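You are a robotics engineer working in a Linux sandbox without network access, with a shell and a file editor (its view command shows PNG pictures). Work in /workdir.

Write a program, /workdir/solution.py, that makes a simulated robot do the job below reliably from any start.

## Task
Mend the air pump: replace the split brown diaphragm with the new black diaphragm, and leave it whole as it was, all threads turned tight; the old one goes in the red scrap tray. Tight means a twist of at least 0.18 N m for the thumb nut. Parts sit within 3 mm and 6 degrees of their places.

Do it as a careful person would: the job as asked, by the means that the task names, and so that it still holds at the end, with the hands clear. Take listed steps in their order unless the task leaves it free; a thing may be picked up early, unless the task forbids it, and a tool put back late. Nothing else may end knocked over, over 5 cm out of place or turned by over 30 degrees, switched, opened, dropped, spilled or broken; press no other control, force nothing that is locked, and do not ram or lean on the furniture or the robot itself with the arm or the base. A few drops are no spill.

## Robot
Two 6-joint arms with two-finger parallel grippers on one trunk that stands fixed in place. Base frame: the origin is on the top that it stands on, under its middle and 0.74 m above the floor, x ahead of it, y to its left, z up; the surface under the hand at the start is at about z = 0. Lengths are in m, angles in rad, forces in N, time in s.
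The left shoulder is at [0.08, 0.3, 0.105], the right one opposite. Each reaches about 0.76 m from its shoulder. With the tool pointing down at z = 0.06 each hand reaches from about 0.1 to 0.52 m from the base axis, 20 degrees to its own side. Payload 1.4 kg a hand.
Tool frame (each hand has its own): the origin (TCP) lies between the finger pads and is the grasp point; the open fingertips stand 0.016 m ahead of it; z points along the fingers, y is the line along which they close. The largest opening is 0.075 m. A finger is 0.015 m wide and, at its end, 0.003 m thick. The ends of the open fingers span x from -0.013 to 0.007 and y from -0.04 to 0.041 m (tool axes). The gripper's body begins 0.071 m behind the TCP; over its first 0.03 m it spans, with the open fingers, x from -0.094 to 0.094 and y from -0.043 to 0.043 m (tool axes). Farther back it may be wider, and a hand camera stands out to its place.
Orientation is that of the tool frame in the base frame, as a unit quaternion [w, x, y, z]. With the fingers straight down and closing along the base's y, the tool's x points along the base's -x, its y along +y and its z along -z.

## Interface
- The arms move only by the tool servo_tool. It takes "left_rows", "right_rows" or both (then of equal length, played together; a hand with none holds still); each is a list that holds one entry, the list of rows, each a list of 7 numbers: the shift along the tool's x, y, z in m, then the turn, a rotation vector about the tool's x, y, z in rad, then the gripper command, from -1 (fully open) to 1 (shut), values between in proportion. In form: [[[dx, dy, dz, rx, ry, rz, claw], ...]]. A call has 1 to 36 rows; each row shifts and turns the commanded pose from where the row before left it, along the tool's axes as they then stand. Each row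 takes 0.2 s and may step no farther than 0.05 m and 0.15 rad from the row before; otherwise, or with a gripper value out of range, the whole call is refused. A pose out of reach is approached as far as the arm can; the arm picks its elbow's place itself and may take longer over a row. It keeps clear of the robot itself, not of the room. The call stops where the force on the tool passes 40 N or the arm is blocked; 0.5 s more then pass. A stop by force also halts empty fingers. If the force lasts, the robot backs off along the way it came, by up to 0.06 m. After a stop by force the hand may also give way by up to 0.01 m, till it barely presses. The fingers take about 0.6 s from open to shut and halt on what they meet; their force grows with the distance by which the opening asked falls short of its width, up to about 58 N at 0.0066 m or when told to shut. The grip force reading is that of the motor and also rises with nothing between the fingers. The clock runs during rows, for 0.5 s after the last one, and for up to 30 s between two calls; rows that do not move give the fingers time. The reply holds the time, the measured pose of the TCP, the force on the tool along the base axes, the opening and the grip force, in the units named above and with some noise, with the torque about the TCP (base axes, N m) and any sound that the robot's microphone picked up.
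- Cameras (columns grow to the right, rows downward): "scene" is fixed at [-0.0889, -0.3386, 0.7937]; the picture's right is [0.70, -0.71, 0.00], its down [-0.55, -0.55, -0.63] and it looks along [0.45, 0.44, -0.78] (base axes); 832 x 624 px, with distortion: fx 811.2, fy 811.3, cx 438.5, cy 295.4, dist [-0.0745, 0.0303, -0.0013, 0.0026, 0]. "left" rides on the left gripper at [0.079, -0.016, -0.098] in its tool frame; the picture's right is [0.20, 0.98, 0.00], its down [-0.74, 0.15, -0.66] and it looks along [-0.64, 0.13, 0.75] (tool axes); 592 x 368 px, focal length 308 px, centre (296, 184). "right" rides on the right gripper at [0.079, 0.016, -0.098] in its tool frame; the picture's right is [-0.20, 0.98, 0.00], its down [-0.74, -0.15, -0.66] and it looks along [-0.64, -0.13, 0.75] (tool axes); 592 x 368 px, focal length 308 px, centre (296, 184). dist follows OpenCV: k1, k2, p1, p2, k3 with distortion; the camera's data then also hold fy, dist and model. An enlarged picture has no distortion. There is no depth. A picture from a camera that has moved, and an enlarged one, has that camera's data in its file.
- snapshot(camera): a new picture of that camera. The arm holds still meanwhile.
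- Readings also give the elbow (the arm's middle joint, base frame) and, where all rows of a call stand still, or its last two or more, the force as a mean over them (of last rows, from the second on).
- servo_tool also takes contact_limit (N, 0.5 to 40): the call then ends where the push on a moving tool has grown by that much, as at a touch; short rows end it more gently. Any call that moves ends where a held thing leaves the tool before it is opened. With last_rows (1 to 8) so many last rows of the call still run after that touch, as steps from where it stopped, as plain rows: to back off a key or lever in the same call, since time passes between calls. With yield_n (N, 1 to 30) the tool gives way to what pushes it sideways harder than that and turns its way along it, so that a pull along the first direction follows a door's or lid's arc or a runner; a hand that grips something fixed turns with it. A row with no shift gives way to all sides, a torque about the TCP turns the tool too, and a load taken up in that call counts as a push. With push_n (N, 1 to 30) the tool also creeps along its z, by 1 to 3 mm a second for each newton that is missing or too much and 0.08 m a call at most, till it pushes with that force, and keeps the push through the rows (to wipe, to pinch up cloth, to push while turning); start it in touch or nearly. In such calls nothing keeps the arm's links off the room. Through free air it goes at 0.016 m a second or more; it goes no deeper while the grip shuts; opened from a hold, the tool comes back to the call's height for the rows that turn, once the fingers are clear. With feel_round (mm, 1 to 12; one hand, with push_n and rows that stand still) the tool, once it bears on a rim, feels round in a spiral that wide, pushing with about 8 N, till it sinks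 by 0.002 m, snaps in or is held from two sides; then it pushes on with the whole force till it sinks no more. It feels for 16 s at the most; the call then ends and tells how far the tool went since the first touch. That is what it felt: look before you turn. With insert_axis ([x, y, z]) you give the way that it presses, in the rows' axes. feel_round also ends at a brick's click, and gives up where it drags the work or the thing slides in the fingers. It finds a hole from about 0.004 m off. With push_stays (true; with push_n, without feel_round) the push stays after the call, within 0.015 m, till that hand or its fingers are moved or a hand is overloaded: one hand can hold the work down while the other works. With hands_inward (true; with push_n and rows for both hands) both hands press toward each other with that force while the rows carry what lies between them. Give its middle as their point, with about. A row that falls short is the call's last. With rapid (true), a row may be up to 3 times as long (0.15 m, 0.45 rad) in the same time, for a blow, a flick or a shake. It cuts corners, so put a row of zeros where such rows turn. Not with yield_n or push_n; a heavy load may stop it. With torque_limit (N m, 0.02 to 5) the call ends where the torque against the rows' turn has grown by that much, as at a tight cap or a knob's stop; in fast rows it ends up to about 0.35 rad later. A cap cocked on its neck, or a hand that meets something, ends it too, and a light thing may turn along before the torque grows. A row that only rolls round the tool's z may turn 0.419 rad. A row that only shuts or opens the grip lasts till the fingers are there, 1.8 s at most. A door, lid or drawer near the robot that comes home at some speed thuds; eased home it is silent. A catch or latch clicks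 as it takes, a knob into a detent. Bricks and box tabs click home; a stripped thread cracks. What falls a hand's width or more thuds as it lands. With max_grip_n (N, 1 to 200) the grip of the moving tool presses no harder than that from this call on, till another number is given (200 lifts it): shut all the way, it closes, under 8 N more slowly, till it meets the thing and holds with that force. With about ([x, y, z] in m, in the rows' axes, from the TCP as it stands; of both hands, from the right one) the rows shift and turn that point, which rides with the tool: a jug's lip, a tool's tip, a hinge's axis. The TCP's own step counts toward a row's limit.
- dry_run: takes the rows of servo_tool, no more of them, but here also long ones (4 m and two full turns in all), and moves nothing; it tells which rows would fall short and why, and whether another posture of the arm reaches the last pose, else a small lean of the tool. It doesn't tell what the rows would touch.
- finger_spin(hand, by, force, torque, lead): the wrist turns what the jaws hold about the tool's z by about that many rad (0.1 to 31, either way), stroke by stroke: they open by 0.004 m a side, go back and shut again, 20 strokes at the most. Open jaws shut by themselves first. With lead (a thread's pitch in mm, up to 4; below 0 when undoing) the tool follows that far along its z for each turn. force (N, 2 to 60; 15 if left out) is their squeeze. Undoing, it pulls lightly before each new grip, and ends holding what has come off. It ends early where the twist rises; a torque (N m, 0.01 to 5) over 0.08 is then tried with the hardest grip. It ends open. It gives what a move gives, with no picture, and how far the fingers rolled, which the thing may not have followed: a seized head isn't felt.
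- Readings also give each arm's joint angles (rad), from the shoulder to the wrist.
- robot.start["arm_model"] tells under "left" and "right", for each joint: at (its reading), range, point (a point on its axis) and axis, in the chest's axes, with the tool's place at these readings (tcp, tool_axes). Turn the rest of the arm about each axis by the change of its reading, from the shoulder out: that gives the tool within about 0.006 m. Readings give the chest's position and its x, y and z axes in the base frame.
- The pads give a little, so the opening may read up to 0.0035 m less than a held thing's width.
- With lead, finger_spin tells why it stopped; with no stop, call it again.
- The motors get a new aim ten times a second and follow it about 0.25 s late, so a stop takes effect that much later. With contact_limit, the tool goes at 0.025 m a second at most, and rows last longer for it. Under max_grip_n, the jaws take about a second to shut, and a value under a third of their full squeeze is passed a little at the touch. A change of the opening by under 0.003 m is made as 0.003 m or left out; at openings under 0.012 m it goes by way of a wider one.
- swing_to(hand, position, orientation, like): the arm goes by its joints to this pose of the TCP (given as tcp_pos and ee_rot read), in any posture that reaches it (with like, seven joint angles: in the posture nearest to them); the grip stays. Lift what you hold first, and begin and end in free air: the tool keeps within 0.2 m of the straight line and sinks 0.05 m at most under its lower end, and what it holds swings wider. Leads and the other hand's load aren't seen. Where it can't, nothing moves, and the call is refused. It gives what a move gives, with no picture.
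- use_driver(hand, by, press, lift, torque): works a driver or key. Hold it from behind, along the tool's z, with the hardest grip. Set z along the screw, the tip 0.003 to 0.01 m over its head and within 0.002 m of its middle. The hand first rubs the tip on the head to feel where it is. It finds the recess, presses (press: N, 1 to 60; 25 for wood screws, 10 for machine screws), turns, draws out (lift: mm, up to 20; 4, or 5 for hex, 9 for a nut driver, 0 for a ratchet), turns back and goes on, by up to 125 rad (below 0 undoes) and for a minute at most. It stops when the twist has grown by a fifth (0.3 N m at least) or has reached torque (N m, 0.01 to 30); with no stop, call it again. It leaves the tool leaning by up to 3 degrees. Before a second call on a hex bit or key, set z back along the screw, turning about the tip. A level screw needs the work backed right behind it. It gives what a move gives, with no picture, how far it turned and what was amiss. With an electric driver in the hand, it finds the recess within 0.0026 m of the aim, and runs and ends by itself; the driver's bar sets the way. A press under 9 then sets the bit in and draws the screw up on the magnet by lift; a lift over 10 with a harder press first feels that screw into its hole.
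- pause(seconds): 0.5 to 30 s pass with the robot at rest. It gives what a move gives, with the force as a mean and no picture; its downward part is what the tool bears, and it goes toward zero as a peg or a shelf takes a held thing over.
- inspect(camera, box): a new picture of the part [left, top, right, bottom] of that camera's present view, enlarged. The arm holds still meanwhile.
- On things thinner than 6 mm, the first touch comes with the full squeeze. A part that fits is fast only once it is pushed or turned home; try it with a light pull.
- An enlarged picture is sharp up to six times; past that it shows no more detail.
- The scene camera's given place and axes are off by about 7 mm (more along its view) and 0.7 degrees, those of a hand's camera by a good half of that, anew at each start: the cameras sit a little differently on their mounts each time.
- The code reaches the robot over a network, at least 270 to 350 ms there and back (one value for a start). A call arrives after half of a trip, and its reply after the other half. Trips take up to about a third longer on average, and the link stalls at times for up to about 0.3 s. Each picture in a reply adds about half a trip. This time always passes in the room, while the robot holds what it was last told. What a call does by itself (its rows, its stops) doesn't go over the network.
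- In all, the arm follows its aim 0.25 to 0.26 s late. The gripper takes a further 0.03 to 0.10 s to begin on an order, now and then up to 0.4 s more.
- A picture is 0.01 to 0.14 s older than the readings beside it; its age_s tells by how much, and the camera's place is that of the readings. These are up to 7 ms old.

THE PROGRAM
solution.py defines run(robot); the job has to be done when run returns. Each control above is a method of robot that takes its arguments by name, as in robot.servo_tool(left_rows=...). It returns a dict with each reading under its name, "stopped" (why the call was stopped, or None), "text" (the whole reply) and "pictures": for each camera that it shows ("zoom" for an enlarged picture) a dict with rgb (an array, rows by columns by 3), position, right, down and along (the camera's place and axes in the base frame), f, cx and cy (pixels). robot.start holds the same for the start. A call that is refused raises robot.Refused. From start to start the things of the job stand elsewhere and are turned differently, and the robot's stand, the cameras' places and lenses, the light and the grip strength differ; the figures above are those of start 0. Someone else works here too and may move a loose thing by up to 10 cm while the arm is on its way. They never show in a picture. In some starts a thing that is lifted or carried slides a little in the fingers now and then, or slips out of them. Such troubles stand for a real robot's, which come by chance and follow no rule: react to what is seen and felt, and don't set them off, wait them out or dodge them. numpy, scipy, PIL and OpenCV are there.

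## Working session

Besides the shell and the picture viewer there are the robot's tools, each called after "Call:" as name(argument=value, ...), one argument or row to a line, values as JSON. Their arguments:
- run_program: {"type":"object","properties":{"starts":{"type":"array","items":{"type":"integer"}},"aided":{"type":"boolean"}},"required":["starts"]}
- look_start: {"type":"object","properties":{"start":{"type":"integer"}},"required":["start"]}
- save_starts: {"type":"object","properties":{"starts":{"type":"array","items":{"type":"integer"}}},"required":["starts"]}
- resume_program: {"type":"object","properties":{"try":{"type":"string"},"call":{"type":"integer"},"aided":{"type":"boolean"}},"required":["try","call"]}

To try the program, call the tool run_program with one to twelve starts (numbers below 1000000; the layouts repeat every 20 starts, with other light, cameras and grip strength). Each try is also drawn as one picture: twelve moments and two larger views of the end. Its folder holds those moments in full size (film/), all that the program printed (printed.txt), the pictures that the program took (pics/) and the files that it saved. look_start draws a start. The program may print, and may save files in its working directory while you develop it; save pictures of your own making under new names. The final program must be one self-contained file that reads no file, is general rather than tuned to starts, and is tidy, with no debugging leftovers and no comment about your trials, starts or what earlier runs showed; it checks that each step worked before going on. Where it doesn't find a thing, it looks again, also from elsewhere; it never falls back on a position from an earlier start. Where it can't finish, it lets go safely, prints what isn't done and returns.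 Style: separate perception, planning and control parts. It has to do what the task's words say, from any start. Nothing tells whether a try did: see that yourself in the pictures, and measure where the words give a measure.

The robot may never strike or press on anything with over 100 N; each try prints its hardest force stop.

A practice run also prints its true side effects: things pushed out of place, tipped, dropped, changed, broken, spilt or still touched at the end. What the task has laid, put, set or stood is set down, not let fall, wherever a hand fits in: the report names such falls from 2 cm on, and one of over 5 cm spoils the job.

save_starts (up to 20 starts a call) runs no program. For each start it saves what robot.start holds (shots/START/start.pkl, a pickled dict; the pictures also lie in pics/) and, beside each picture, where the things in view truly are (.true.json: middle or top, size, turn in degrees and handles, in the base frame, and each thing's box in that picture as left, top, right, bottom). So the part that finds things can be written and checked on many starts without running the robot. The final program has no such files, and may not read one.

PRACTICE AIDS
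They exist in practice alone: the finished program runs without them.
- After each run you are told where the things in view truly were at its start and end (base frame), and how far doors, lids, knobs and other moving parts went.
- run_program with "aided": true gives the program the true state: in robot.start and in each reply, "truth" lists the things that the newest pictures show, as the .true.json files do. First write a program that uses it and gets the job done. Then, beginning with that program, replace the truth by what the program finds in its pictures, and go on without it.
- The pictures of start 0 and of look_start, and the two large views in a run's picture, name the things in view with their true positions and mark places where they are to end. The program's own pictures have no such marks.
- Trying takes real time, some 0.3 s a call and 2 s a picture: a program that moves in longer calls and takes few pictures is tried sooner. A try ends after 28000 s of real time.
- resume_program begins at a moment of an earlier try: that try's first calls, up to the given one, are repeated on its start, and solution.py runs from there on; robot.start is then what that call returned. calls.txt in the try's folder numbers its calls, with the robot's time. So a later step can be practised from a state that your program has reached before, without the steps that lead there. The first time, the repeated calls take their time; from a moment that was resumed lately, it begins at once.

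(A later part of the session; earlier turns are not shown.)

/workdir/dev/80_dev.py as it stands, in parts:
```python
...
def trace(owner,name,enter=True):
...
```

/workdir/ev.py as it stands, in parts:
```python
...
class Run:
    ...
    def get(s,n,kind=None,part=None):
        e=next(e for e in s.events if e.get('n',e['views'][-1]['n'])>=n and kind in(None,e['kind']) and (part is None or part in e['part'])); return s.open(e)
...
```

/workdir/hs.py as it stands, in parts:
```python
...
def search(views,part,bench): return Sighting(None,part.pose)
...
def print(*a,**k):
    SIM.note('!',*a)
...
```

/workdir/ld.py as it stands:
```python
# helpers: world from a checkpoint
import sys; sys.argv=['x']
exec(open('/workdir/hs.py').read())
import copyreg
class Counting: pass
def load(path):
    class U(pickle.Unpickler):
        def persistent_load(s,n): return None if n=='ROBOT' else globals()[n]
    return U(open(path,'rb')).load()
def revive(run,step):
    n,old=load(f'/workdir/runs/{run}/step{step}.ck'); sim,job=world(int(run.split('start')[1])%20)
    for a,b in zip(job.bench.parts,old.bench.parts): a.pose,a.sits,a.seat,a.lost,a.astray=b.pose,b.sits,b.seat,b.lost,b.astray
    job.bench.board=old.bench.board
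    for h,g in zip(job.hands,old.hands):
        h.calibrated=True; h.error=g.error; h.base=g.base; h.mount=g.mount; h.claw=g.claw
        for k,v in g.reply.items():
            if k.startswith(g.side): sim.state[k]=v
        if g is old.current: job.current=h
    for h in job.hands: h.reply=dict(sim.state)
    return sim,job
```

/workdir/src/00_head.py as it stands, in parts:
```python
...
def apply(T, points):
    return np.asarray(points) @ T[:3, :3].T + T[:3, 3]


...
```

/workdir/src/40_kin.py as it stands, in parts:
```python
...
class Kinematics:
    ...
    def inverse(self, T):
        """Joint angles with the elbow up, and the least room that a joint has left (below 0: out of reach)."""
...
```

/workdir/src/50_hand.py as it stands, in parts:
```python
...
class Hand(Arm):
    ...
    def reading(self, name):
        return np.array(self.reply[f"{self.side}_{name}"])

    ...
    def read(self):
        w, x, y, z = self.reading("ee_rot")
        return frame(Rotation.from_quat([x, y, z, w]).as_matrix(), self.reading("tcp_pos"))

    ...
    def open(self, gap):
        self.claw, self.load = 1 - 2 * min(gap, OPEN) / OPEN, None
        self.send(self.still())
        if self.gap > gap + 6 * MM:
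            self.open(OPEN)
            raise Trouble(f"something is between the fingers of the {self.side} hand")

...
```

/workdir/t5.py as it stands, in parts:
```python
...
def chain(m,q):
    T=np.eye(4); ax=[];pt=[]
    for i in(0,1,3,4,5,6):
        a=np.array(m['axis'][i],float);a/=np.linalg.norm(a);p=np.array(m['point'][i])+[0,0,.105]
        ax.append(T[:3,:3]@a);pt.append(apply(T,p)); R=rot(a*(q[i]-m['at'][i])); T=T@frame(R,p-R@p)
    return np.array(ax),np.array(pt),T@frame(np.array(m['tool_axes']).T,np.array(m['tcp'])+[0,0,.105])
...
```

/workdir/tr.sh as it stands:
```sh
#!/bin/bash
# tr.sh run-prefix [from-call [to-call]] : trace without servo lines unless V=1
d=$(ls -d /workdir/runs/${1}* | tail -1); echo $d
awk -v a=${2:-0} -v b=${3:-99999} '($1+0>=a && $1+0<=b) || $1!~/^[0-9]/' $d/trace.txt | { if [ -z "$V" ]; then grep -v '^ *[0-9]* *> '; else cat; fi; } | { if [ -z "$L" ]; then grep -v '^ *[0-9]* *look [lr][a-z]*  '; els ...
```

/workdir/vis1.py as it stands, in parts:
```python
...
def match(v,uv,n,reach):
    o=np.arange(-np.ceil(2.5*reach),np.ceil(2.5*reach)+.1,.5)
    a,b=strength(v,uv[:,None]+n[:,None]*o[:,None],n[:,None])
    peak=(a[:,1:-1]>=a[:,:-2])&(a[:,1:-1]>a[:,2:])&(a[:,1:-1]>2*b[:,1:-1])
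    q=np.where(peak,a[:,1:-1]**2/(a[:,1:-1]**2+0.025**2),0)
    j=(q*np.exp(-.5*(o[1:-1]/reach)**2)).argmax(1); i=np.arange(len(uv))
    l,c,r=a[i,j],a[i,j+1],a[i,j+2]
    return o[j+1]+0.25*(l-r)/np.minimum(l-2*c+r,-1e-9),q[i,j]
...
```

```bash
cd /workdir; L=1 V=1 ./tr.sh 072_start139 330 400 | grep -v leads | head -130
```

```text
/workdir/runs/072_start139
 330 look right [270.2 -300.8 54.5] [-27.1 2. 0.3] innov [1.6 -0.7 0.9 0.1 -0.3 0.]
 330 confirm lever L0.62 S0.86 n165 v1.00 (256.3,-293.3,9.0) y-27.1 t0.0 d [0.5 -1.3 0.4]
 330 === STEP 9 put the old diaphragm in the scrap tray | real 776s cpu 61s sim 590s
 330 pull_off 
 331 > r 15r [213.3 -487.5 196.2] F [0.7 0. 0.6] Mz 0.04 gap 34.6 
 332 > l 1r [283.1 298.5 176.9] F [0.1 -0.1 -0.6] Mz -0.02 gap 43.9 
 333 > r 1r [213.4 -487.6 196.3] F [0.6 -0.3 1.2] Mz 0.03 gap 44.5 
 334 > dry every row is in reach
 334 fits_both hold left [12. 13. 22.] [-23.9 -16.1 -52.3] transfer right c1.0 reach c0.0 (299.6,-204.1,31.0) y163.9 t0.0 tool[163.9 20. -0.] -> True 
 334 hold_down hold left [12. 13. 22.] [-23.9 -16.1 -52.3]
 335 > l 1r max_grip_n=10 [283.1 298.4 176.9] F [0.2 0.8 0.] Mz 0.02 gap 0.0 
 336 > l 24r [344. -193.2 107.2] F [3.2 -2.3 0.7] Mz 0.0 gap 0.0 
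 337 look left [343.3 -187.9 96.6] [-23.5 -18.2 -51.3] innov [13.7 3.9 -3.5 0.1 -2. 0.7]
 338 > l 4r [332.3 -197. 72.3] F [-0.3 0.3 0.9] Mz 0.0 gap 0.0 
 339 look left [332.1 -191.6 61.2] [-23.9 -15.9 -52.3] innov [0.9 0.7 -0.4 -0.1 0.1 -0.2]
 340 > l 2r [330.7 -198.6 60.8] F [1.2 -0.7 0.4] Mz 0.01 gap 0.0 
 341 look left [330.9 -193.2 49.2] [-23.9 -16. -52.4] innov [0.4 0.2 -0.6 0. -0. 0.1]
 342 > l 1r [330. -198.4 58.] F [1. 0.2 0.2] Mz 0.01 gap 0.0 
 343 > l 3r [329.6 -198.8 54.8] F [-0.7 1.5 0.4] Mz 0.0 gap 0.0 
 344 > l 7r [329.8 -198.8 52.8] F [-0.1 0. 5.5] Mz -0.01 gap 0.0 
 344 approach right old diaphragm (295.3,-202.9,49.4) y-16.1 t160.0
 345 > r 36r [331. -240.4 182.] F [0.6 1.4 -1.8] Mz -0.04 gap 44.5 
 346 > r 11r [289.1 -180. 121.9] F [-2.3 2.5 1.4] Mz -0.43 gap 44.5 
 347 look right [295.5 -208.8 97.1] [158.5 20.6 -1.5] innov [-1.2 -1.3 -0.4 0.1 -0.1 0.1]
 347 confirm pump L0.87 S0.68 n273 v0.74 (310.3,-210.4,9.0) y-31.5 t0.0 d [0.4 -0.1 -0.3]
 347 seated old diaphragm L0.99 S0.70 n70 [-0. -0.2 2.1 0.2 0.4 -0.]
 348 > r 3r [286. -182.3 98.1] F [-4.2 3.2 0.3] Mz -0.87 gap 44.5 
 349 > r 1r [285.5 -182.4 96.4] F [-4.4 2.5 -0.4] Mz -0.85 gap 44.5 ['right hand out of reach, approached as far as the arm can: row 1 (row 1: joint 6 at its end (1 is at
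 350 > r 1r [285.4 -181.9 96.3] F [-4.1 2.8 -0.7] Mz -0.88 gap 44.5 ['right hand out of reach, approached as far as the arm can: row 1 (row 1: joint 6 at its end (1 is at
 351 > r 1r [284.8 -179. 96.1] F [-2.1 4.1 1.1] Mz -0.94 gap 44.5 ['right hand out of reach, approached as far as the arm can: row 1 (row 1: joint 6 at its end (1 is at t
 351 !!! Trouble: the right hand does not get to its place (it falls short).
 351 === STEP 10 put the old diaphragm in the scrap tray | real 862s cpu 75s sim 646s
 351 make_safe 
 352 > l 7r [328.7 -199.8 54.8] F [-1.5 1.6 0.6] Mz -0.02 gap 0.0 
 353 > r 6r [293.9 -171.8 109.1] F [-3.8 4.6 -0.7] Mz -0.91 gap 44.5 ['right hand out of reach, approached as far as the arm can: row 3 (row 3: joint 6 at its end (1 is a
 354 > l 7r [328.4 -198.4 109.] F [-2.6 2.1 -1.3] Mz 0.0 gap 0.0 
 354 pull_off 
 354 !!! Trouble: there is no clear way for the right hand.
 354 === STEP 11 put the old diaphragm in the scrap tray | real 871s cpu 75s sim 652s
 354 make_safe 
 355 > r 4r [302.7 -164.3 123.3] F [-4.2 1.1 -0.6] Mz -0.79 gap 44.5 ['right hand out of reach, approached as far as the arm can: row 3 (row 3: joint 6 at its end (1 is a
 356 > l 2r [327.7 -198. 117.9] F [0.6 0.5 -1.3] Mz 0.0 gap 0.0 
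 356 pull_off 
 356 !!! Trouble: there is no clear way for the right hand.
 356 === STEP 12 put the old diaphragm in the scrap tray | real 874s cpu 75s sim 655s
 356 make_safe 
 357 > r 2r [309.9 -157.7 134.9] F [-3.4 -1.1 -1.3] Mz -0.62 gap 44.5 
 357 pull_off 
 358 > r 36r [282.9 -466.8 207.5] F [-0.5 1.8 -3.7] Mz 0.02 gap 44.5 
 359 > r 6r [261.7 -488.9 217.8] F [0.6 -0.1 0.1] Mz 0.02 gap 44.5 
 360 > r 6r [210.5 -488.9 197.] F [1.8 -0.1 2.3] Mz -0.02 gap 44.5 
 361 > l 24r [281.4 296.1 179.5] F [0.8 0.1 -0.8] Mz 0.0 gap 0.0 
 362 > l 1r [281.1 296.3 179.3] F [1.3 -0.4 -0.1] Mz 0.05 gap 44.5 
 363 > r 1r [210.4 -488.8 196.9] F [1.2 -0.6 1.] Mz 0.03 gap 44.5 
 364 > dry every row is in reach
 364 fits_both hold left [-33. 18. 22.] [34.8 -16.1 -52.3] transfer right c0.5 reach c0.0 (300.0,-204.3,33.1) y-76.5 t0.4 tool[-76.5 10.4 -0.2] -> True 
 364 hold_down hold left [-33. 18. 22.] [34.8 -16.1 -52.3]
 365 > l 1r max_grip_n=10 [280. 296.1 178.8] F [0.5 0.2 0.3] Mz 0.0 gap 0.0 
 366 > l 19r [284.7 -175.7 109.4] F [1.7 -2.2 2.6] Mz 0.04 gap 0.0 
 367 look left [281.9 -170.5 94.7] [34.4 -16.1 -53.1] innov [-2.3 -0.7 -0.4 -0.4 -0.6 -0.4]
 367 confirm pump L0.81 S0.67 n410 v0.92 (309.0,-210.0,9.0) y-31.2 t0.0 d [-1.3 0.4 0.3]
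 368 > l 3r [284.3 -172.5 76.4] F [-1.8 1.6 0.7] Mz 0.0 gap 0.0 
 369 look left [281.9 -167.2 62.1] [34.8 -16. -52.3] innov [0.4 -0.2 -0.2 -0.2 -0. -0.1]
 369 confirm pump L0.82 S0.61 n397 v0.99 (308.8,-210.0,9.0) y-31.2 t0.0 d [-0.2 0.1 -0.1]
 370 > l 2r [281.1 -174.2 62.9] F [1.2 -1. -0.1] Mz -0.01 gap 0.0 
 371 look left [280.4 -167.6 49.] [35. -15.9 -52.4] innov [0.4 0.5 -0.3 -0.1 0.1 0.1]
 372 > l 1r [281.3 -174.1 60.3] F [-1.1 1.5 1.5] Mz 0.02 gap 0.0 
 373 > l 3r [282.4 -175.2 57.3] F [-0.7 0.2 0.9] Mz 0.02 gap 0.0 
 374 > l 9r [282.1 -174.4 55.] F [-1. 1.4 5.3] Mz 0.03 gap 0.0 
 374 approach right old diaphragm (299.1,-206.1,51.6) y103.7 t169.6
 375 > r 20r [310. -204. 109.9] F [-0.7 -0.4 1.2] Mz 0.08 gap 44.5 
 376 look right [302.7 -208.6 100.9] [-76.9 10.2 0.4] innov [1.7 -0.8 0.1 -0.1 -0. -0.1]
 376 confirm pump L0.70 S0.67 n327 v0.71 (310.3,-210.2,9.0) y-31.2 t0.0 d [1.4 -0.2 0.]
 376 seated old diaphragm L0.98 S0.69 n70 [0. -0. 2.2 -0.2 -0.1 -0.]
 377 > r 3r [308.7 -201.4 83.1] F [0.5 -0.1 1.4] Mz -0.01 gap 44.5 
 378 look right [301.3 -206.6 74.4] [-76.4 10.4 -0.1] innov [0.5 -0.3 0.2 -0. 0. 0.]
 378 confirm pump L0.76 S0.71 n349 v0.68 (310.3,-210.3,9.0) y-31.2 t0.0 d [0. -0. -0.]
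 378 seated old diaphragm L0.97 S0.74 n83 [-0. -0.1 1.5 -0.2 -0. -0.]
 379 > r 2r [309.1 -200.7 59.6] F [-0.2 -0.9 0.7] Mz -0.04 gap 44.5 
 380 look right [301.9 -206.5 50.9] [-76.3 10.4 -0.3] innov [0.7 -0.5 -0. 0.1 -0. 0.]
 380 confirm pump L0.66 S0.68 n341 v0.61 (310.2,-210.3,9.0) y-31.2 t0.0 d [-0. -0. 0.1]
 380 seated old diaphragm L0.97 S0.68 n85 [0. -0.1 1.4 -0.1 0.2 0.]
 381 > r 1r max_grip_n=45 [307.9 -200. 58.3] F [0.7 -1. -1.] Mz -0.02 gap 26.3 
 382 > l 9r [279.9 -173.6 51.8] F [-0.3 1.8 12.4] Mz -0.01 gap 0.0 
 383 > r 5r [309. -199.4 59.1] F [0.5 -1.1 -5.1] Mz 0.04 gap 26.3 
 384 > l 7r [278.4 -173.5 50.2] F [-0.6 1.9 13.1] Mz -0.02 gap 0.0 
 385 > r 3r [309.4 -199.5 59.4] F [-0.4 -0.5 -6.2] Mz 0.0 gap 26.3 
 386 > l 10r [276.6 -171.3 42.8] F [-0.5 1.3 18.6] Mz 0.0 gap 0.0 
 387 > r 3r [309.6 -199.6 59.8] F [-1.8 -0.7 -8.9] Mz -0.02 gap 26.3 
 388 > l 9r [282.1 -181.4 55.6] F [-5.6 14.9 12.2] Mz -0.08 gap 0.0 stopped in row 9 (left hand): the arm was blocked (hand on something outside); the commanded pose is n
 389 > r 3r [308.6 -200.1 59.1] F [0.9 -0.3 -1.7] Mz 0.03 gap 26.3 ['stops so far: 1']
 390 > l 7r [280.9 -182.1 55.1] F [-0.5 0.3 5.3] Mz 0.04 gap 0.0 ['stops so far: 1']
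 391 > r 3r [308.9 -199.2 63.1] F [0.6 -0.6 -1.5] Mz 0.01 gap 26.3 ['heard: pop', 'stops so far: 1']
 392 > l 1r [280.9 -182.1 55.1] F [-1.1 1.2 5.1] Mz 0.05 gap 0.0 ['stops so far: 1']
 393 > r 7r [305.8 -202.1 57.8] F [2.1 0.5 5.8] Mz 0.03 gap 26.3 ['stops so far: 1']
 394 > l 36r [294.7 -178.1 282.2] F [0.3 -0.9 -1.7] Mz 0.0 gap 0.0 ['stops so far: 1']
 395 > l 2r [294.5 -178.2 282.1] F [-0.6 0.2 -1.3] Mz 0.03 gap 0.0 ['stops so far: 1']
 396 > r 4r [297.9 -206.7 87.9] F [0.6 0.8 -1.3] Mz 0.01 gap 26.3 ['stops so far: 1']
 397 > r 2r [306.8 -201.5 101.5] F [-0.8 0.2 -2.7] Mz -0.01 gap 26.3 ['stops so far: 1']
 397 !!! Trouble: there is no clear way for the right hand.
 397 === STEP 13 put the old diaphragm in the scrap tray | real 1050s cpu 91s sim 756s
 397 make_safe 
 398 > r 2r [308.9 -201.2 119.7] F [-2.5 -0.8 -1.8] Mz -0.03 gap 26.3 ['stops so far: 1']
 398 fetch old diaphragm
 398 reach_for right -> reach c0.5 (257.0,-415.8,16.0) y62.8 t0.0 tool[62.9 10.3 -0.4] 
 398 set_down right reach c0.5 (257.0,-415.8,16.0) y62.8 t0.0 tool[62.9 10.3 -0.4] 0.03
 398 !!! Trouble: there is no clear way for the right hand.
 398 === STEP 14 put the old diaphragm in the scrap tray | real 1052s cpu 91s sim 757s
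 398 make_safe 
 398 fetch old diaphragm
 398 reach_for right -> reach c0.5 (257.0,-415.8,16.0) y62.8 t0.0 tool[62.9 10.3 -0.4] 
 398 set_down right reach c0.5 (257.0,-415.8,16.0) y62.8 t0.0 tool[62.9 10.3 -0.4] 0.03
 398 !!! Trouble: there is no clear way for the right hand.
 398 === STEP 15 put the old diaphragm in the scrap tray | real 1052s cpu 91s sim 757s
 398 make_safe 
 398 fetch old diaphragm
 398 reach_for right -> reach c0.5 (257.0,-415.8,16.0) y62.8 t0.0 tool[62.9 10.3 -0.4] 
 398 set_down right reach c0.5 (257.0,-415.8,16.0) y62.8 t0.0 tool[62.9 10.3 -0.4] 0.03
 398 !!! Trouble: there is no clear way for the right hand.
 398 === STEP 16 put the old diaphragm in the scrap tray | real 1053s cpu 92s sim 757s
 398 make_safe 
 398 fetch old diaphragm
 398 reach_for right -> reach c0.5 (257.0,-415.8,16.0) y62.8 t0.0 tool[62.9 10.3 -0.4] 
 398 set_down right reach c0.5 (257.0,-415.8,16.0) y62.8 t0.0 tool[62.9 10.3 -0.4] 0.03
 398 !!! Trouble: there is no clear way for the right hand.
 398 === STEP 17 put the old diaphragm in the scrap tray | real 1053s cpu 92s sim 757s
 398 make_safe 
 398 fetch old diaphragm
 398 reach_for right -> reach c0.5 (257.0,-415.8,16.0) y62.8 t0.0 tool[62.9 10.3 -0.4] 
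```

```bash
cd /workdir; grep -E '^ *(346|349|388|391) ' runs/072_start139/trace.txt | cut -c1-900; cat > t161.py <<'E'
import glob,re,numpy as np
for d in sorted(glob.glob('runs/0[567]*_start*')):
    try: t=open(d+'/trace.txt').read().splitlines()
    except: continue
    if int(d.split('/')[1][:3]) not in (55,56,60,61,72): continue
    i=0
    while i<len(t):
        l=t[i]; m=re.search(r'fits_both hold (\w+) \[(.*?)\] \[(.*?)\] transfer.*tool\[(.*?)\] -> True',l); i+=1
        if m:
            s=m[1][0]; pts=[]; pl=[]; started=False; mz=0
            for k in t[i:i+140]:
                if 'max_grip_n=45' in k: started=True; continue
                if '!!!' in k or 'STEP' in k: break
                q=re.match(r'\s*\d+\s+> (\w) +(\d+)r.*?\[(.*?)\] F \[(.*?)\] Mz (\S+)',k)
                if q and not started and q[1]!=s: mz=max(mz,abs(float(q[5])))
                if q and started:
                    if q[1]==s and q[2]=='1': break
                    (pts if q[1]==s else pl).append(np.r_[np.array(q[3].split(),float),np.array(q[4].split(),float),int(q[2])])
            f=lambda x: np.array(x.split(),float).round().astype(int).tolist()
            if pts:
                p=np.array(pts); pl=np.array(pl)
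                print(d[5:].replace('_start',':'),s,f(m[2]),f(m[3]),f(m[4])[:2],'n',len(p),'d',(p[-1,:3]-p[0,:3]).round().astype(int).tolist(),'F',round(p[:,5].max()),round(pl[:,5].min()),'rows',int(p[0,6]),'mz',mz)
            else: print(d[5:].replace('_start',':'),s,f(m[2]),f(m[3]),f(m[4])[:2],'--- mz',mz)
E
python3 t161.py | sort -t: -k2 -n | awk '{split($1,a,":"); print a[2]%20, $0}' | sort -n -s -k1,1 | tr -d ','
```

```text
 346     > r 11r [ 289.1 -180.   121.9] F [-2.3  2.5  1.4] Mz -0.43 gap 44.5  
 349     > r 1r [ 285.5 -182.4   96.4] F [-4.4  2.5 -0.4] Mz -0.85 gap 44.5  ['right hand out of reach, approached as far as the arm can: row 1 (row 1: joint 6 at its end (1 is at the shoulder); short by 0.006 m and 0.087 rad)']
 388   > l 9r [ 282.1 -181.4   55.6] F [-5.6 14.9 12.2] Mz -0.08 gap 0.0 stopped in row 9 (left hand): the arm was blocked (hand on something outside); the commanded pose is now the measured one ['stops so far: 1', 'stopped in row 9 (left hand): the arm was blocked (hand on something outside); the commanded pose is now the measured one']
 391   > r 3r [ 308.9 -199.2   63.1] F [ 0.6 -0.6 -1.5] Mz 0.01 gap 26.3  ['heard: pop', 'stops so far: 1']
0 055:40 r [12 -13 22] [162 7 -29] [73 10] n 1 d [0 0 0] F 12 -2 rows 7 mz 0.05
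0 060:80 r [12 -13 22] [162 7 -29] [75 10] n 1 d [0 0 0] F 12 -1 rows 7 mz 0.05
0 061:100 r [12 -13 22] [163 7 -29] [85 20] n 2 d [0 0 0] F 12 -6 rows 7 mz 0.04
0 072:140 r [12 -13 22] [162 7 -29] [72 10] n 1 d [0 0 0] F 12 -1 rows 7 mz 0.08
1 060:81 l [-33 -18 22] [-128 10 41] [-43 0] n 1 d [0 0 0] F 11 -1 rows 6 mz 0.02
1 072:141 l [-33 -18 22] [-128 10 41] [-43 0] n 1 d [0 0 0] F 12 -2 rows 6 mz 0.08
2 055:42 r [12 -13 22] [136 7 -29] [70 10] n 1 d [0 0 0] F 11 -1 rows 7 mz 0.03
2 056:62 r [12 -13 22] [156 7 -29] [79 10] n 1 d [0 0 0] F 12 -2 rows 7 mz 0.05
2 060:82 r [12 -13 22] [156 7 -29] [80 10] n 2 d [0 0 0] F 12 -5 rows 7 mz 0.03
2 072:142 r [12 -13 22] [156 7 -29] [80 10] n 1 d [0 0 0] F 12 -2 rows 7 mz 0.07
3 056:63 l [-33 -18 22] [-131 10 41] [-55 0] n 3 d [-3 1 -5] F 19 -8 rows 6 mz 0.03
3 060:83 l [-33 -18 22] [-131 10 41] [-54 0] n 1 d [0 0 0] F 12 0 rows 6 mz 0.03
3 072:143 l [-33 -18 22] [-131 10 41] [-55 0] n 3 d [-3 1 -5] F 17 -6 rows 6 mz 0.04
4 060:84 r [12 -13 22] [162 7 -29] [76 10] n 3 d [-1 0 -1] F 14 -6 rows 7 mz 0.05
5 055:45 r [37 0 34] [11 -48 52] [29 0] n 3 d [-3 -2 -5] F 17 -6 rows 8 mz 0.05
5 056:65 r [37 0 34] [-11 -18 65] [-18 -20] n 4 d [-3 -3 -10] F 21 -10 rows 8 mz 0.07
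5 060:85 r [37 0 34] [-11 -18 65] [-17 -20] n 1 d [0 0 0] F 11 -2 rows 8 mz 0.02
6 056:66 r [37 0 34] [-74 -18 65] [77 0] n 1 d [0 0 0] F 11 -1 rows 8 mz 0.06
6 060:86 r [37 0 34] [-74 -18 65] [77 0] n 1 d [0 0 0] F 10 -1 rows 8 mz 0.04
7 055:47 r [12 -13 22] [150 7 -29] [82 10] n 1 d [0 0 0] F 10 -2 rows 7 mz 0.04
7 056:67 r [12 -13 22] [150 7 -29] [83 10] n 2 d [0 0 0] F 13 -7 rows 7 mz 0.06
7 060:87 r [12 -13 22] [150 7 -29] [83 10] n 1 d [0 0 0] F 10 1 rows 7 mz 0.05
7 061:107 r [12 -13 22] [150 7 -29] [83 10] n 1 d [0 0 0] F 11 -2 rows 7 mz 0.05
8 060:88 r [12 -13 22] [155 7 -29] [84 10] n 1 d [0 0 0] F 12 -7 rows 7 mz 0.06
9 055:49 r [12 -13 22] [156 7 -29] [70 10] n 5 d [-4 -2 -9] F 22 -9 rows 8 mz 0.03
9 056:69 r [12 -13 22] [156 7 -29] [70 10] n 6 d [-5 -3 -12] F 25 -13 rows 8 mz 0.06
9 060:89 r [12 -13 22] [156 7 -29] [69 10] n 3 d [-1 0 -2] F 16 -8 rows 8 mz 0.06
10 055:50 r [12 -13 22] [160 7 -29] [83 20] n 1 d [0 0 0] F 12 -2 rows 7 mz 0.03
10 060:90 r [12 -13 22] [160 7 -29] [83 20] n 1 d [0 0 0] F 11 -1 rows 7 mz 0.1
11 056:71 l [-33 -18 22] [-105 10 41] [-33 0] n 3 d [-1 0 -2] F 18 -4 rows 6 mz 0.02
11 060:91 l [-33 -18 22] [-106 10 41] [-34 0] n 4 d [0 0 -3] F 18 -8 rows 6 mz 0.05
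11 061:111 l [-33 -18 22] [-105 10 41] [-33 0] n 1 d [0 0 0] F 7 0 rows 6 mz 0.06
12 055:52 l [-33 18 22] [22 10 -41] [-118 10] n 4 d [-1 4 -12] F 23 -8 rows 8 mz 0.02
12 061:92 l [-33 18 22] [22 10 -41] [-119 10] n 2 d [0 1 -2] F 16 -6 rows 8 mz 0.07
12 072:132 l [-33 18 22] [21 10 -41] [-119 10] --- mz 0
12 072:132 l [-33 18 22] [21 10 -41] [-119 10] --- mz 0
12 072:132 l [-33 18 22] [21 10 -41] [-119 10] --- mz 0
12 072:132 l [-33 18 22] [21 10 -41] [-119 10] --- mz 0
12 072:132 l [-33 18 22] [21 10 -41] [-119 10] --- mz 0
12 072:132 l [-33 18 22] [21 10 -41] [-119 10] --- mz 0
12 072:132 l [-33 18 22] [21 10 -41] [-119 10] --- mz 0
12 072:132 l [-33 18 22] [21 10 -41] [-119 10] --- mz 0
12 072:132 l [-33 18 22] [21 10 -41] [-119 10] --- mz 0
12 072:132 l [-33 18 22] [22 10 -41] [-119 10] --- mz 0
13 055:53 r [12 0 22] [149 7 -29] [70 20] n 2 d [0 0 0] F 12 -6 rows 6 mz 0.06
13 061:73 r [12 0 22] [149 7 -29] [70 20] n 2 d [0 0 0] F 12 -5 rows 6 mz 0.04
13 072:133 r [12 -13 22] [131 7 -29] [56 10] n 1 d [0 0 0] F 11 -2 rows 5 mz 0.04
14 055:54 r [12 -13 22] [165 7 -29] [87 20] n 1 d [0 0 0] F 11 -2 rows 7 mz 0.06
14 061:94 r [12 -13 22] [165 7 -29] [87 20] n 3 d [0 -2 -1] F 16 -6 rows 7 mz 0.03
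14 072:134 r [12 -13 22] [165 7 -29] [87 20] n 3 d [0 -1 -1] F 15 -6 rows 7 mz 0.05
15 055:55 r [12 -13 22] [160 7 -29] [71 10] n 1 d [0 0 0] F 13 -3 rows 7 mz 0.05
15 061:95 r [12 -13 22] [160 7 -29] [72 10] n 3 d [0 -1 -1] F 16 -8 rows 7 mz 0.07
15 072:135 r [12 -13 22] [160 7 -29] [71 10] n 2 d [0 0 0] F 12 -6 rows 7 mz 0.02
16 055:56 r [12 -13 22] [138 7 -29] [46 20] n 1 d [0 0 0] F 11 -1 rows 6 mz 0.05
16 056:76 r [12 -13 22] [118 7 -29] [41 10] n 2 d [0 0 0] F 12 -7 rows 6 mz 0.05
16 061:96 r [12 -13 22] [118 7 -29] [41 10] n 1 d [0 0 0] F 11 -1 rows 6 mz 0.02
16 072:136 r [12 -13 22] [118 7 -29] [41 10] n 1 d [0 0 0] F 12 -2 rows 6 mz 0.01
17 061:97 l [-33 -18 22] [-125 12 53] [-38 0] n 3 d [-1 0 -4] F 19 -8 rows 7 mz 0.06
17 072:137 l [-33 -18 22] [-125 12 53] [-38 0] n 1 d [0 0 0] F 10 -2 rows 7 mz 0.01
18 056:78 r [12 -13 22] [137 7 -29] [73 10] n 5 d [-2 -3 -6] F 22 -12 rows 7 mz 0.05
18 061:98 r [12 -13 22] [137 7 -29] [73 10] n 1 d [0 0 0] F 11 -1 rows 7 mz 0.04
18 072:138 r [12 -13 22] [137 7 -29] [73 10] n 1 d [0 0 0] F 10 -3 rows 7 mz 0.05
19 056:79 l [12 13 22] [-20 -18 -65] [0 -30] n 1 d [0 0 0] F 10 -2 rows 7 mz 0.04
19 061:99 l [-33 18 22] [34 -16 -52] [-77 10] n 2 d [-1 0 -1] F 14 -6 rows 9 mz 0.06
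19 061:99 l [12 13 22] [-24 -16 -52] [163 20] --- mz 0.92
19 072:139 l [-33 18 22] [35 -16 -52] [-76 10] n 5 d [1 -8 3] F 19 -9 rows 9 mz 0.08
19 072:139 l [12 13 22] [-24 -16 -52] [164 20] --- mz 0.94
```

```bash
cd /workdir; cat hs.py | head -120; sed -n 1,200p dev/80_dev.py | cut -c1-220
```

```text
# offline kinematic harness: python3 hs.py [-v] layouts...   (vision stubbed, belief == truth)
import os; os.environ['OMP_NUM_THREADS']='1'
import glob,pickle,json,sys,time,traceback,types
exec(''.join(open(f).read() for f in sorted(glob.glob('/workdir/src/*.py'))))
np.set_printoptions(precision=2,suppress=True,linewidth=200)
V='-v' in sys.argv
def things(s):
    d={}
    for k in (s%20+40,s%20+20,s):
      for c in('left','right','scene'):
        for t in json.load(open(f'/workdir/shots/{k}/pics/000_{c}.true.json'))['things']: d[t['name']]=t
    return d
def ypr(T): return np.round(Rotation.from_matrix(T[:3,:3]@np.diag([-1.,1,-1])).as_euler('ZYX',degrees=True)).astype(int)
def ps(T): return f"({T[0,3]*1e3:.0f},{T[1,3]*1e3:.0f},{T[2,3]*1e3:.0f})y{yaw_of(T)/DEG:.0f}t{tilt_of(T)/DEG:.0f}"
class Sim:
    class Refused(Exception): pass
    def __init__(s,start):
        s.start=start; s.state={k:v for k,v in start.items() if k!='pictures'}; s.n=0; s.log=[]; s.job=None; s.near=9; s.pulling=False
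    def note(s,*a):
        s.log.append(' '.join(map(str,a)))
        if V: _print(s.n,*a)
    def dry_run(s,**k): return dict(text='ok')
    def servo_tool(s,**k):
        s.n+=1; side='left' if 'left_rows' in k else 'right'; h=s.job.hands[side=='right']; rows=k[side+'_rows'][0]
        T=h.read if h.aim is None else None; text=''
        if 'rapid' not in k: assert all(norm(r[:3])<=.05 and norm(r[3:6])<=.15 for r in rows)
        if h.aim is None:
            for r in rows:
                T=T@frame(rot(r[3:6]),r[:3]); room=h.kinematics.inverse(T)[1]
                if room<-.09: s.note('!short',side,ps(T),round(room,2)); break
            x,y,z,w=Rotation.from_matrix(T[:3,:3]).as_quat(); s.state[side+'_ee_rot']=[w,x,y,z]; s.state[side+'_tcp_pos']=list(T[:3,3])
        elif h.aim[2,3]>h.read[2,3]+3*MM: text='heard: pop'; s.state[side+'_tcp_pos']=list(h.read[:3,3]+UP*3*MM)
        else: text='heard: snap'
        g=rows[-1][6]; gap=.0375*(1-g)
        if g==1:
            b=s.job.bench
            for p in b.parts[2:]:
                if p is h.load or not p.lost and norm(apply(inv(h.pose)@b.pose_of(p),p.kind.pinch)[1:]-[0,.009])<.016 and abs(apply(inv(h.pose)@b.pose_of(p),p.kind.pinch)[0])<(.07 if p.period else .015) and not(p.sits is not None and b.pump.closed and p in(b.lever,b.old,b.new)): gap=p.kind.width
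            if not b.cover.lost and b.cover.sits is None and (h.load is b.cover or norm(apply(inv(h.pose)@b.cover.pose,COVER.pinch)[1:]-[0,.02])<.025 and abs(apply(inv(h.pose)@b.cover.pose,COVER.pinch)[0])<.07) and gap==0: gap=.036
        s.state[side+'_finger_gap']=gap; s.state[side+'_wrist_torque']=[0,0,.5 if h.aim is not None else 0]
        return dict(s.state,stopped=None,text=text)
def fakeview(h):
    v=types.SimpleNamespace(tool=h.pose,pose=h.pose@h.mount); v.eye=v.pose[:3,3]
    if h.load: h.load.pose=h.pose@h.grasp
    h.robot.n+=1; return v
Hand.look=lambda h,b:fakeview(h); Hand.close_up=lambda h,v,p:v; Hand.picture=fakeview
def _cal(s,h):
    s.use(h); s.travel(h,survey_poses(h)[0],.02); h.calibrated=True
Station.calibrate=_cal
class Sighting:
    def __init__(s,judge,guess,*a): s.pose=guess; s.good=True; s.score=1; s.found=50
def search(views,part,bench): return Sighting(None,part.pose)
sight_again=search
def leads(view,part,bench): return [(1,apply(part.pose,part.kind.pinch))]
def sight_seated(views,part,bench): return Sighting(None,bench.pump.pose@part.sits)
def sight_held(views,part,tool,*a): return Sighting(None,tool)
def sight_stud(views,nut,bench): return nut.seat
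def pump_stays_down(*a): return True
def intruder(*a): return None
class Likeness:
    def __init__(s,views,*a): s.views=views
    def __call__(s,pose): return 1,np.ones(1)
def _unscrew(s,nut):
    nut.sits=raised(nut.seat,THREAD)
    for hand,plan in islice(s.strokes(nut,False),1):
        s.robot.note('strokes',hand.side,round((plan.high-plan.low)/DEG),'lean',round(np.arccos(-plan.grasp[2,2])/DEG))
        s.grip(hand,nut,30); hand.turn(s.bench.pose_of(nut)[:3,3],plan.high-plan.low); s.lift_nut(hand,nut)
Job.unscrew=_unscrew
def _fit(s,nut):
    if nut.sits is None: s.start_nut(nut)
    for hand,plan in islice(s.strokes(nut,True),1):
        s.grip(hand,nut,30); hand.turn(s.bench.pose_of(nut)[:3,3],plan.low-plan.high); hand.open(.041); hand.move(raised(hand.pose,.025)); nut.sits=nut.seat; s.tests_stood[nut]+=1
Job.fit_nut=_fit; Handling.feel_height=lambda *a:None
def wrapm(cls,name,before=None,after=None):
    f=getattr(cls,name)
    def g(s,*a,**k):
        if before: before(s,*a)
        r=f(s,*a,**k)
        if after: after(s,*a)
        return r
    setattr(cls,name,g)
wrapm(Handling,'pick',lambda s,p,plan:s.robot.note('pick',p.name,plan.arm.side[0],ps(plan.pick.pose),ypr(plan.pick.tool)))
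def settle(s,p):
    if p.kind is COVER and p.pose is not None and 30*DEG<tilt_of(p.pose)<115*DEG and abs(tilt_of(p.pose)-np.pi/2)>.1:
        c=apply(p.pose,COVER.pinch); r=roll_of(p.pose[2]); p.pose=flat(*c[:2],.009,yaw_of(p.pose))@p.resting(r*DEG); p.pose=flat(*(c-apply(p.pose,COVER.pinch))[:2])@p.pose
    if not p.period and p.pose is not None and not is_upright(p.pose):
        t=tilt_of(p.pose); yaw=np.arctan2(p.pose[1,2],p.pose[0,2]); lv=s.bench.levels(p.pose[None,:3,3],p)[0]
        p.pose=flat(*p.pose[:2,3],lv,yaw)@p.resting(DEG*((0 if t<29*DEG else 46 if t<70*DEG else 90 if t<110*DEG else 180) if p.kind is NUT else (0 if t<55*DEG else 131 if t>105*DEG else 90)))
wrapm(Handling,'set_down',lambda s,h,r,rise:s.robot.note('down',h.load.name,ps(r.pose),ypr(r.tool)))
wrapm(Station,'forget',settle)
wrapm(Handling,'engage',lambda s,h,p,r:s.robot.note('engage',p.name,h.side[0],ypr(r.tool)))
wrapm(Job,'hold_down',lambda s,h:s.robot.note('hold',h.arm.side[0],h.spot*1e3,ypr(h.tool)))
wrapm(Job,'do',lambda s,step:V and _print('==',step.name))
_print=print
def print(*a,**k):
    SIM.note('!',*a)
def world(s):
    global SIM
    d=things(s); SIM=sim=Sim(pickle.load(open(f'/workdir/shots/{s}/start.pkl','rb'))); job=sim.job=Job(sim)
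    b=d['grey project board']; bench=job.bench; bench.board=flat(*b['centre'][:2],0,b['yaw']*DEG); c=d['air pump chassis']; bench.pump.pose=flat(*c['centre'][:2],.009,c['yaw']*DEG)
    t=d.get('red scrap tray'); bench.tray.pose=flat(*t['centre'][:2],.009,t['yaw']*DEG) if t else bench.board@flat(.215,-.06,.009)
    n=d.get('new black diaphragm')
    if n:
        tl=n['tilt']*DEG; bench.new.pose=flat(*n['centre'][:2],.009 if tl==0 else 0,{5:np.pi,6:np.pi,13:-176*DEG,11:-167*DEG}.get(s%20,n['yaw']*DEG))@bench.new.resting(tl)
    else: bench.new.pose=bench.board@flat(-.2,-.08,.009)
    for p in bench.parts: p.lost=False
    return sim,job
def play(s,prepare=None):
    sim,job=world(s); t=time.time()
    if prepare: prepare(job)
    job.work(); undone=job.steps(); job.finish(); bad=[l for l in sim.log if l[0]=='!']
    _print(s,'FAIL '+undone[0].name if undone else 'ok',f'{time.time()-t:.0f}s picks',sum(l.startswith('pick') for l in sim.log),f'{len(bad)} {bad[:2]}' if bad else '',flush=True)
    return sim,job
if sys.argv[0].endswith('hs.py'):
    for s in [int(a) for a in sys.argv[1:] if a!='-v']: play(s)


# ---------------------------------------------------------------- dev only
import copyreg, pickle, time, os, sys, traceback
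np.set_printoptions(precision=2, suppress=True, linewidth=200)
SC=np.array([1e3,1e3,1e3,57.3,57.3,57.3])
def pad(): _print('.'+' '*2500+'.')
def ypr(T): return np.round(Rotation.from_matrix(T[:3,:3]@np.diag([-1.,1,-1])).as_euler('ZYX',degrees=True),1)
def ps(T): return f"({T[0,3]*1e3:.1f},{T[1,3]*1e3:.1f},{T[2,3]*1e3:.1f}) y{yaw_of(T)/DEG:.1f} t{tilt_of(T)/DEG:.1f}"
class G: n=0; k=0; stop=999; depth=0; truth=None; t0=time.time(); out=open('trace.txt','w'); last=None; reg=True; time=0
def say(*a): _print(f"{G.n:4d} {'  '*G.depth}"+' '.join(str(x) for x in a),file=G.out,flush=True)
def extra(r): return [l[:260] for l in r['text'].split('\n') if not l.startswith(('left_','right_','time','chest','left joints','right joints'))]
class Counting:
    def __init__(s,robot): s.__dict__.update(robot=robot,start=robot.start,Refused=robot.Refused)
    def __getattr__(s,k):
        f=getattr(s.robot,k)
        def g(*a,**kw):
            G.n+=1; r=f(*a,**kw); G.last=r; G.time=r.get('time',G.time)
            if k=='servo_tool':
                side='left' if 'left_rows' in kw else 'right'; x=extra(r)
                say(f"> {side[0]} {len(kw[side+'_rows'][0])}r",*[f'{a}={b}' for a,b in kw.items() if 'rows' not in a],np.round(np.array(r[side+'_tcp_pos'])*1e3,1),'F',np.array(r[side+'_ft_force']),'Mz',r[side+'_wrist_tor
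            elif k=='dry_run': say('> dry',r['text'][:110])
            if r.get('truth'): G.truth=r['truth']
            return r
        return g
def desc(x):
    if isinstance(x,Part): return x.name
    if isinstance(x,Hand): return x.side
    if isinstance(x,np.ndarray) and x.shape==(4,4): return ps(x)
    if isinstance(x,np.ndarray) and x.shape==(3,): return str(np.round(x*1e3))
    if isinstance(x,Sighting): return f"L{x.likeness:.2f} S{x.support:.2f} n{x.found:.0f} v{x.shown:.2f} {'' if x.good else 'BAD '}{ps(x.pose)}"
    if isinstance(x,(bool,float,int,str,type(None),np.floating,np.bool_)): return str(x)[:8]
    if isinstance(x,Reach): return f'reach c{x.cost:.1f} {ps(x.pose)} tool{ypr(x.tool)}'
    if isinstance(x,Transfer): return f'transfer {x.arm.side} c{x.cost:.1f} {desc(x.pick)}'
    if isinstance(x,Strokes): return f'strokes {x.arm.side} c{x.cost:.1f} {x.low/DEG:.0f}..{x.high/DEG:.0f} lean{np.arccos(-x.grasp[2,2])/DEG:.0f}'
    if isinstance(x,Hold): return f'hold {x.arm.side} {x.spot*1e3} {ypr(x.tool)}'
    return ''
def trace(owner,name,enter=True):
    f=globals()[name] if owner is None else getattr(owner,name)
    def g(*a,**k):
        args=' '.join(d for d in map(desc,a) if d); t=time.process_time()
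        if enter: say(name,args)
        G.depth+=1
        try: r=f(*a,**k)
        finally: G.depth-=1
        if not enter or desc(r) not in('','None'): say('=' if enter else name,'' if enter else args,'->',desc(r),f'[{time.process_time()-t:.1f}s]' if time.process_time()-t>1 else '')
        return r
    globals().__setitem__(name,g) if owner is None else setattr(owner,name,g)
RAW={n:globals()[n] for n in 'search leads sight_again sight_seated sight_held sight_stud fit_mount register find_board intruder'.split()}
for n in 'examine approach pick set_down slide_out park fetch line_up engage let_go unscrew lift_nut twist look_inside hold_down pull_off push_home start_nut make_safe feel_height'.split():
    trace(next(c for c in (Station,Handling,Job) if n in c.__dict__),n)
trace(Handling,'plan',False); trace(Handling,'reach_for',False); trace(Job,'fits_both',False)
def tag(v): v.n=G.n; return v
def vmeta(v): return dict(n=v.n,f=v.f,centre=v.centre,given=v.given,pose=v.pose,grey=v.grey,mount=v.mount,covered=cv2.imencode('.png',v.covered)[1])
def snap(bench): return dict(board=bench.board,parts={p.name:dict(pose=p.pose,sits=p.sits,seat=p.seat,lost=p.lost,astray=p.astray) for p in bench.parts})
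def record(kind,views,part,bench,**more):
    with open('events.pkl','ab') as f: pickle.dump(dict(kind=kind,views=[vmeta(v) for v in views],part=part.name,bench=bench and snap(bench),truth=G.truth,n=G.n,**more),f)
_picture,_look,_close=Hand.picture,Hand.look,Hand.close_up
def register(view,board): G.reg=RAW['register'](view,board); return G.reg
def find_board(view): r=RAW['find_board'](view); say('find_board',G.reg,desc(r)); return r
def look(h,board):
    before=h.pose; v=_look(h,board); say('look',h.side,'' if G.reg else 'UNREG',np.round(v.tool[:3,3]*1e3,1),ypr(v.tool),'innov',np.round(difference(before,v.tool)*SC,1),*(['load',np.round(difference(h.load.seat,inv(G.be
def sight_again(views,part,bench):
    record('confirm',views,part,bench); x=RAW['sight_again'](views,part,bench); y=x or Sighting(Likeness(views,part,bench),part.pose)
    say('confirm',part.name,desc(y),'d',np.round(difference(part.pose,y.pose)*SC,1)[[0,1,5]]); return x
def search(views,part,bench): record('search',views,part,bench); return RAW['search'](views,part,bench)
def leads(view,part,bench):
    record('leads',[view],part,bench); t=time.process_time(); r=RAW['leads'](view,part,bench); say('leads',part.name,'@',view.n,[(round(float(s),2),*np.round(p*1e3).astype(int).tolist()) for s,p in r],f'[{time.process_ti
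def sight_seated(views,part,bench):
    record('seated',views,part,bench); r=RAW['sight_seated'](views,part,bench)
    say('seated',part.name,*([f"L{r.likeness:.2f} S{r.support:.2f} n{r.found:.0f}",np.round(difference(part.seat,inv(bench.pump.pose)@r.pose)*SC,1)] if r else ['NONE']))
    return r
def sight_held(views,part,tool,grasp,gap,slipped):
    if not slipped: record('held',views,part,None,tool=tool,grasp=grasp,gap=gap)
    r=RAW['sight_held'](views,part,tool,grasp,gap,slipped); d=np.round(difference(np.eye(4),inv(tool)@r.pose)*SC,1)[[0,1,2,4]]; t=f"L{r.likeness:.2f} S{r.support:.2f} n{r.found:.0f}{'' if r.good else ' BAD'} {d}"
    if slipped: say('held',part.name,f'gap{gap*1e3:.1f}',np.round(grasp[:3,3]*1e3,1),G.steady,'| slip',t)
    G.steady=t; return r
def sight_stud(views,nut,bench):
    record('stud',views,nut,bench); r=RAW['sight_stud'](views,nut,bench); say('stud',r[:3,3]*1e3,'same' if r is nut.seat else ''); return r
def fit_mount(views,given): r=RAW['fit_mount'](views,given); say('mount',r[0][:3,3]*1e3,given[:3,3]*1e3,round(r[1],2)); return r
for n in 'search plan_strokes pump_stays_down'.split(): trace(None,n,False)
Hand.picture,Hand.look,Hand.close_up=(lambda h: tag(_picture(h))),look,(lambda h,v,p: tag(_close(h,v,p)))
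class P(pickle.Pickler):
    def persistent_id(s,o):
        if isinstance(o,type) and globals().get(o.__name__) is o and o.__module__==P.__module__: return o.__name__
        if isinstance(o,Kind): return next(k for k,v in globals().items() if v is o)
        if isinstance(o,Counting): return 'ROBOT'
    def reducer_override(s,o):
        if type(o).__module__==P.__module__ and not isinstance(o,type) and hasattr(o,'__dict__'):
            d=dict(o.__dict__)
            if isinstance(o,View): d={k:v for k,v in d.items() if k not in('tones','gradients')}; d['matches']={}
            if isinstance(o,Hand): d['reply']={a:b for a,b in o.reply.items() if a!='pictures'}
            if isinstance(o,Job): d['tests_stood']=list(o.tests_stood.items()); d['idle_twists']=list(o.idle_twists.values()); d['recent']=o.recent if any(p.lost for p in o.bench.parts) else []
            return copyreg._reconstructor,(type(o),object,None),d
        return NotImplemented
class Stop(Exception): pass
_attempt=Job.attempt
def attempt(job,action):
    if isinstance(action,partial) and action.func.__name__=='do':
        if (G.stop in action.args[0].name if isinstance(G.stop,str) else G.k>=G.stop): raise Stop
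        P(open(f'step{G.k}.ck','wb')).dump((G.n,job)); say('=== STEP',G.k,action.args[0].name,f'| real {time.time()-G.t0:.0f}s cpu {time.process_time():.0f}s sim {G.time:.0f}s'); G.k+=1
    return _attempt(job,action)
Job.attempt=attempt
def main(robot,resume=None,stop=999,hook=None):
    robot=globals()['ROBOT']=Counting(robot); G.stop=stop
    try:
        if resume:
            G.n,job=load(resume); G.k=int(resume.split('step')[1][:-3]); job.tests_stood=Counter(dict(job.tests_stood)); job.idle_twists=dict(zip(job.hands,job.idle_twists))
        else: job=Job(robot)
        G.bench=job.bench
        if hook: hook(job)
        try: job.work()
        except Stop: pass
        undone=[s.name for s in job.steps()]
        job.finish(); say('=== END','DONE' if not undone else 'UNDONE '+undone[0],f'real {time.time()-G.t0:.0f}s cpu {time.process_time():.0f}s sim {G.time:.0f}s')
    except Exception: say('CRASH',traceback.format_exc()); _print('CRASH')

_print=print
def print(*a,**k):
    if 'file' not in k and a and str(a[0]).startswith('Trouble'): say('!!!',*a)
    else: _print(*a,**k)
def load(path):
    class U(pickle.Unpickler):
        def persistent_load(s,n): return globals()[n]
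    return U(open(path,'rb')).load()
```

```bash
cd /workdir; cat > t162.py <<'E'
exec(open('/workdir/ld.py').read())
sim,job=revive('072_start139',10)
for h in job.hands:
    q,room=h.kinematics.inverse(h.read); print(h.side,q,room,h.reading('joint angles'),'elbow',h.reading('elbow'),'tcp',h.read[:3,3]); print(h.kinematics.low,h.kinematics.high)
    ax,pts,T=h.kinematics.chain(q); print((pts*1e3).round())
    print('camera',apply(h.read,[.09,0,-.1])*1e3,'back',apply(h.read,[-.094,0,-.085])*1e3)
E
python3 t162.py; ls runs/072_start139/film; python3 - <<'E'
exec(open('/workdir/ev.py').read())
r=Run('072_start139')
views,part,b,e=r.get(347); v=views[0]; print(v.file)
cv2.imwrite('/workdir/v/a.png',cv2.resize(v.rgb[:,:,::-1],None,fx=1.5,fy=1.5))
E
```

```text
00_0s.png
01_24s.png
02_79s.png
03_106s.png
04_134s.png
05_171s.png
06_252s.png
07_320s.png
08_395s.png
09_491s.png
10_677s.png
11_770s.png
/workdir/runs/072_start139/pics/391_right.png
```

View /workdir/v/a.png

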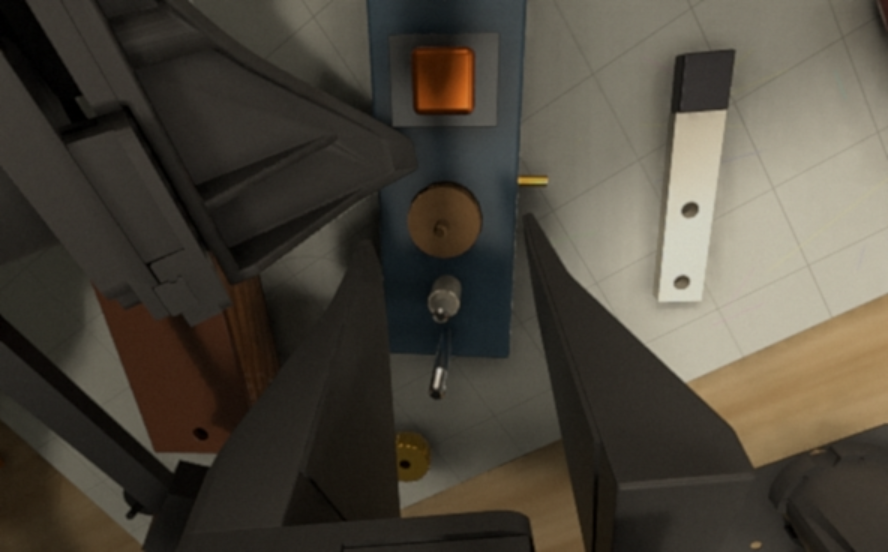

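```bash
cd /workdir; sed -i 's/print(/_print(/g' t162.py; python3 t162.py; grep -n "joint angles" -r runs/072_start139/printed.txt | head -2; V=1 L=1 ./tr.sh 061_start99 335 365 | grep -v leads | grep -E '> r|!!!|look r' | head -30
```

```text
left [0.84 0.84 1.26 0.32 0.84 0.6 ] 0.705574185606246 [0.84 0.84 0.   1.26 0.31 0.84 0.61] elbow [0.2  0.14 0.28] tcp [ 0.33 -0.2   0.05]
[-2.58 -1.54  0.03 -1.54  0.03 -2.06] [3.02 2.06 3.05 1.54 3.11 2.06]
[[  60.  300.   64.]
 [  73.  285.  105.]
 [ 203.  139.  282.]
 [ 364.  -43.  212.]
 [ 417. -101.  183.]
 [ 391. -108.  137.]]
camera [266.37 -84.4   84.25] back [ 427.91 -163.92  125.04]
right [ 0.9  -0.42  2.43  0.83  1.95 -1.87] 0.12604170449141733 [ 0.9  -0.42  0.    2.43  0.83  1.95 -1.87] elbow [ 0.   -0.37  0.35] tcp [ 0.28 -0.18  0.1 ]
[-2.58 -1.54  0.03 -1.54  0.03 -2.06] [3.02 2.06 3.05 1.54 3.11 2.06]
[[  60. -300.   64.]
 [  72. -284.  105.]
 [   5. -369.  346.]
 [ 159. -176.  295.]
 [ 196. -129.  237.]
 [ 189. -159.  194.]]
camera [ 311.1  -214.53  223.17] back [ 169.81 -139.08  131.38]
 346 > r 36r [332.6 -237.3 182.1] F [-0.8 -1.7 -0.9] Mz 0.04 gap 43.5 
 347 > r 11r [284.6 -183.4 124.3] F [-0.3 5.1 1.4] Mz -0.53 gap 43.5 
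 348 > r 1r [280.7 -174.5 121.9] F [-2. 1.9 1.1] Mz -0.74 gap 43.5 
 349 look right [287.1 -205.2 97.5] [159.8 19.6 -1.6] innov [-2.6 -1. -0.6 0.5 0. -0.3]
 350 > r 3r [281.4 -175.4 103.7] F [-4.6 2.6 1.5] Mz -0.92 gap 43.5 ['right hand out of reach, approached as far as the arm can: row 3 (row 3: joint 6 at its end (1 is at
 351 > r 1r [281.2 -174.2 103.5] F [-4.5 2.4 1.] Mz -0.87 gap 43.5 ['right hand out of reach, approached as far as the arm can: row 1 (row 1: joint 6 at its end (1 is at 
 352 > r 1r [280.6 -173.2 102.9] F [-3.1 1.5 2.] Mz -0.81 gap 43.5 ['right hand out of reach, approached as far as the arm can: row 1 (row 1: joint 6 at its end (1 is at 
 353 > r 1r [280.6 -173.3 102.9] F [-3.5 3.7 0.4] Mz -0.85 gap 43.5 ['right hand out of reach, approached as far as the arm can: row 1 (row 1: joint 6 at its end (1 is at
 353 !!! Trouble: the right hand does not get to its place (it falls short).
 355 > r 5r [291.6 -161.8 115.1] F [-4.2 0.4 -1.] Mz -0.76 gap 43.5 ['right hand out of reach, approached as far as the arm can: row 3 (row 3: joint 6 at its end (1 is at
 356 !!! Trouble: there is no clear way for the right hand.
 357 > r 3r [301.7 -153.3 129.3] F [-3.7 0.3 -1.] Mz -0.81 gap 43.5 ['right hand out of reach, approached as far as the arm can: row 3 (row 3: joint 6 at its end (1 is at
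 358 !!! Trouble: there is no clear way for the right hand.
 359 > r 1r [306.9 -148.6 137.1] F [-2.5 1.7 -1.2] Mz -0.76 gap 43.5 
 360 > r 36r [284.9 -466.5 210.4] F [1.3 1.1 -0.3] Mz 0.03 gap 43.5 
 361 > r 6r [263.4 -487.7 222.4] F [1. 1.8 1.7] Mz -0.03 gap 43.5 
 362 > r 6r [210.7 -490. 194.2] F [-0.1 2.3 -2.2] Mz 0.07 gap 43.5 
 365 > r 1r [210.8 -490. 194.2] F [-0.1 -0.9 0.3] Mz -0.03 gap 43.5 
```

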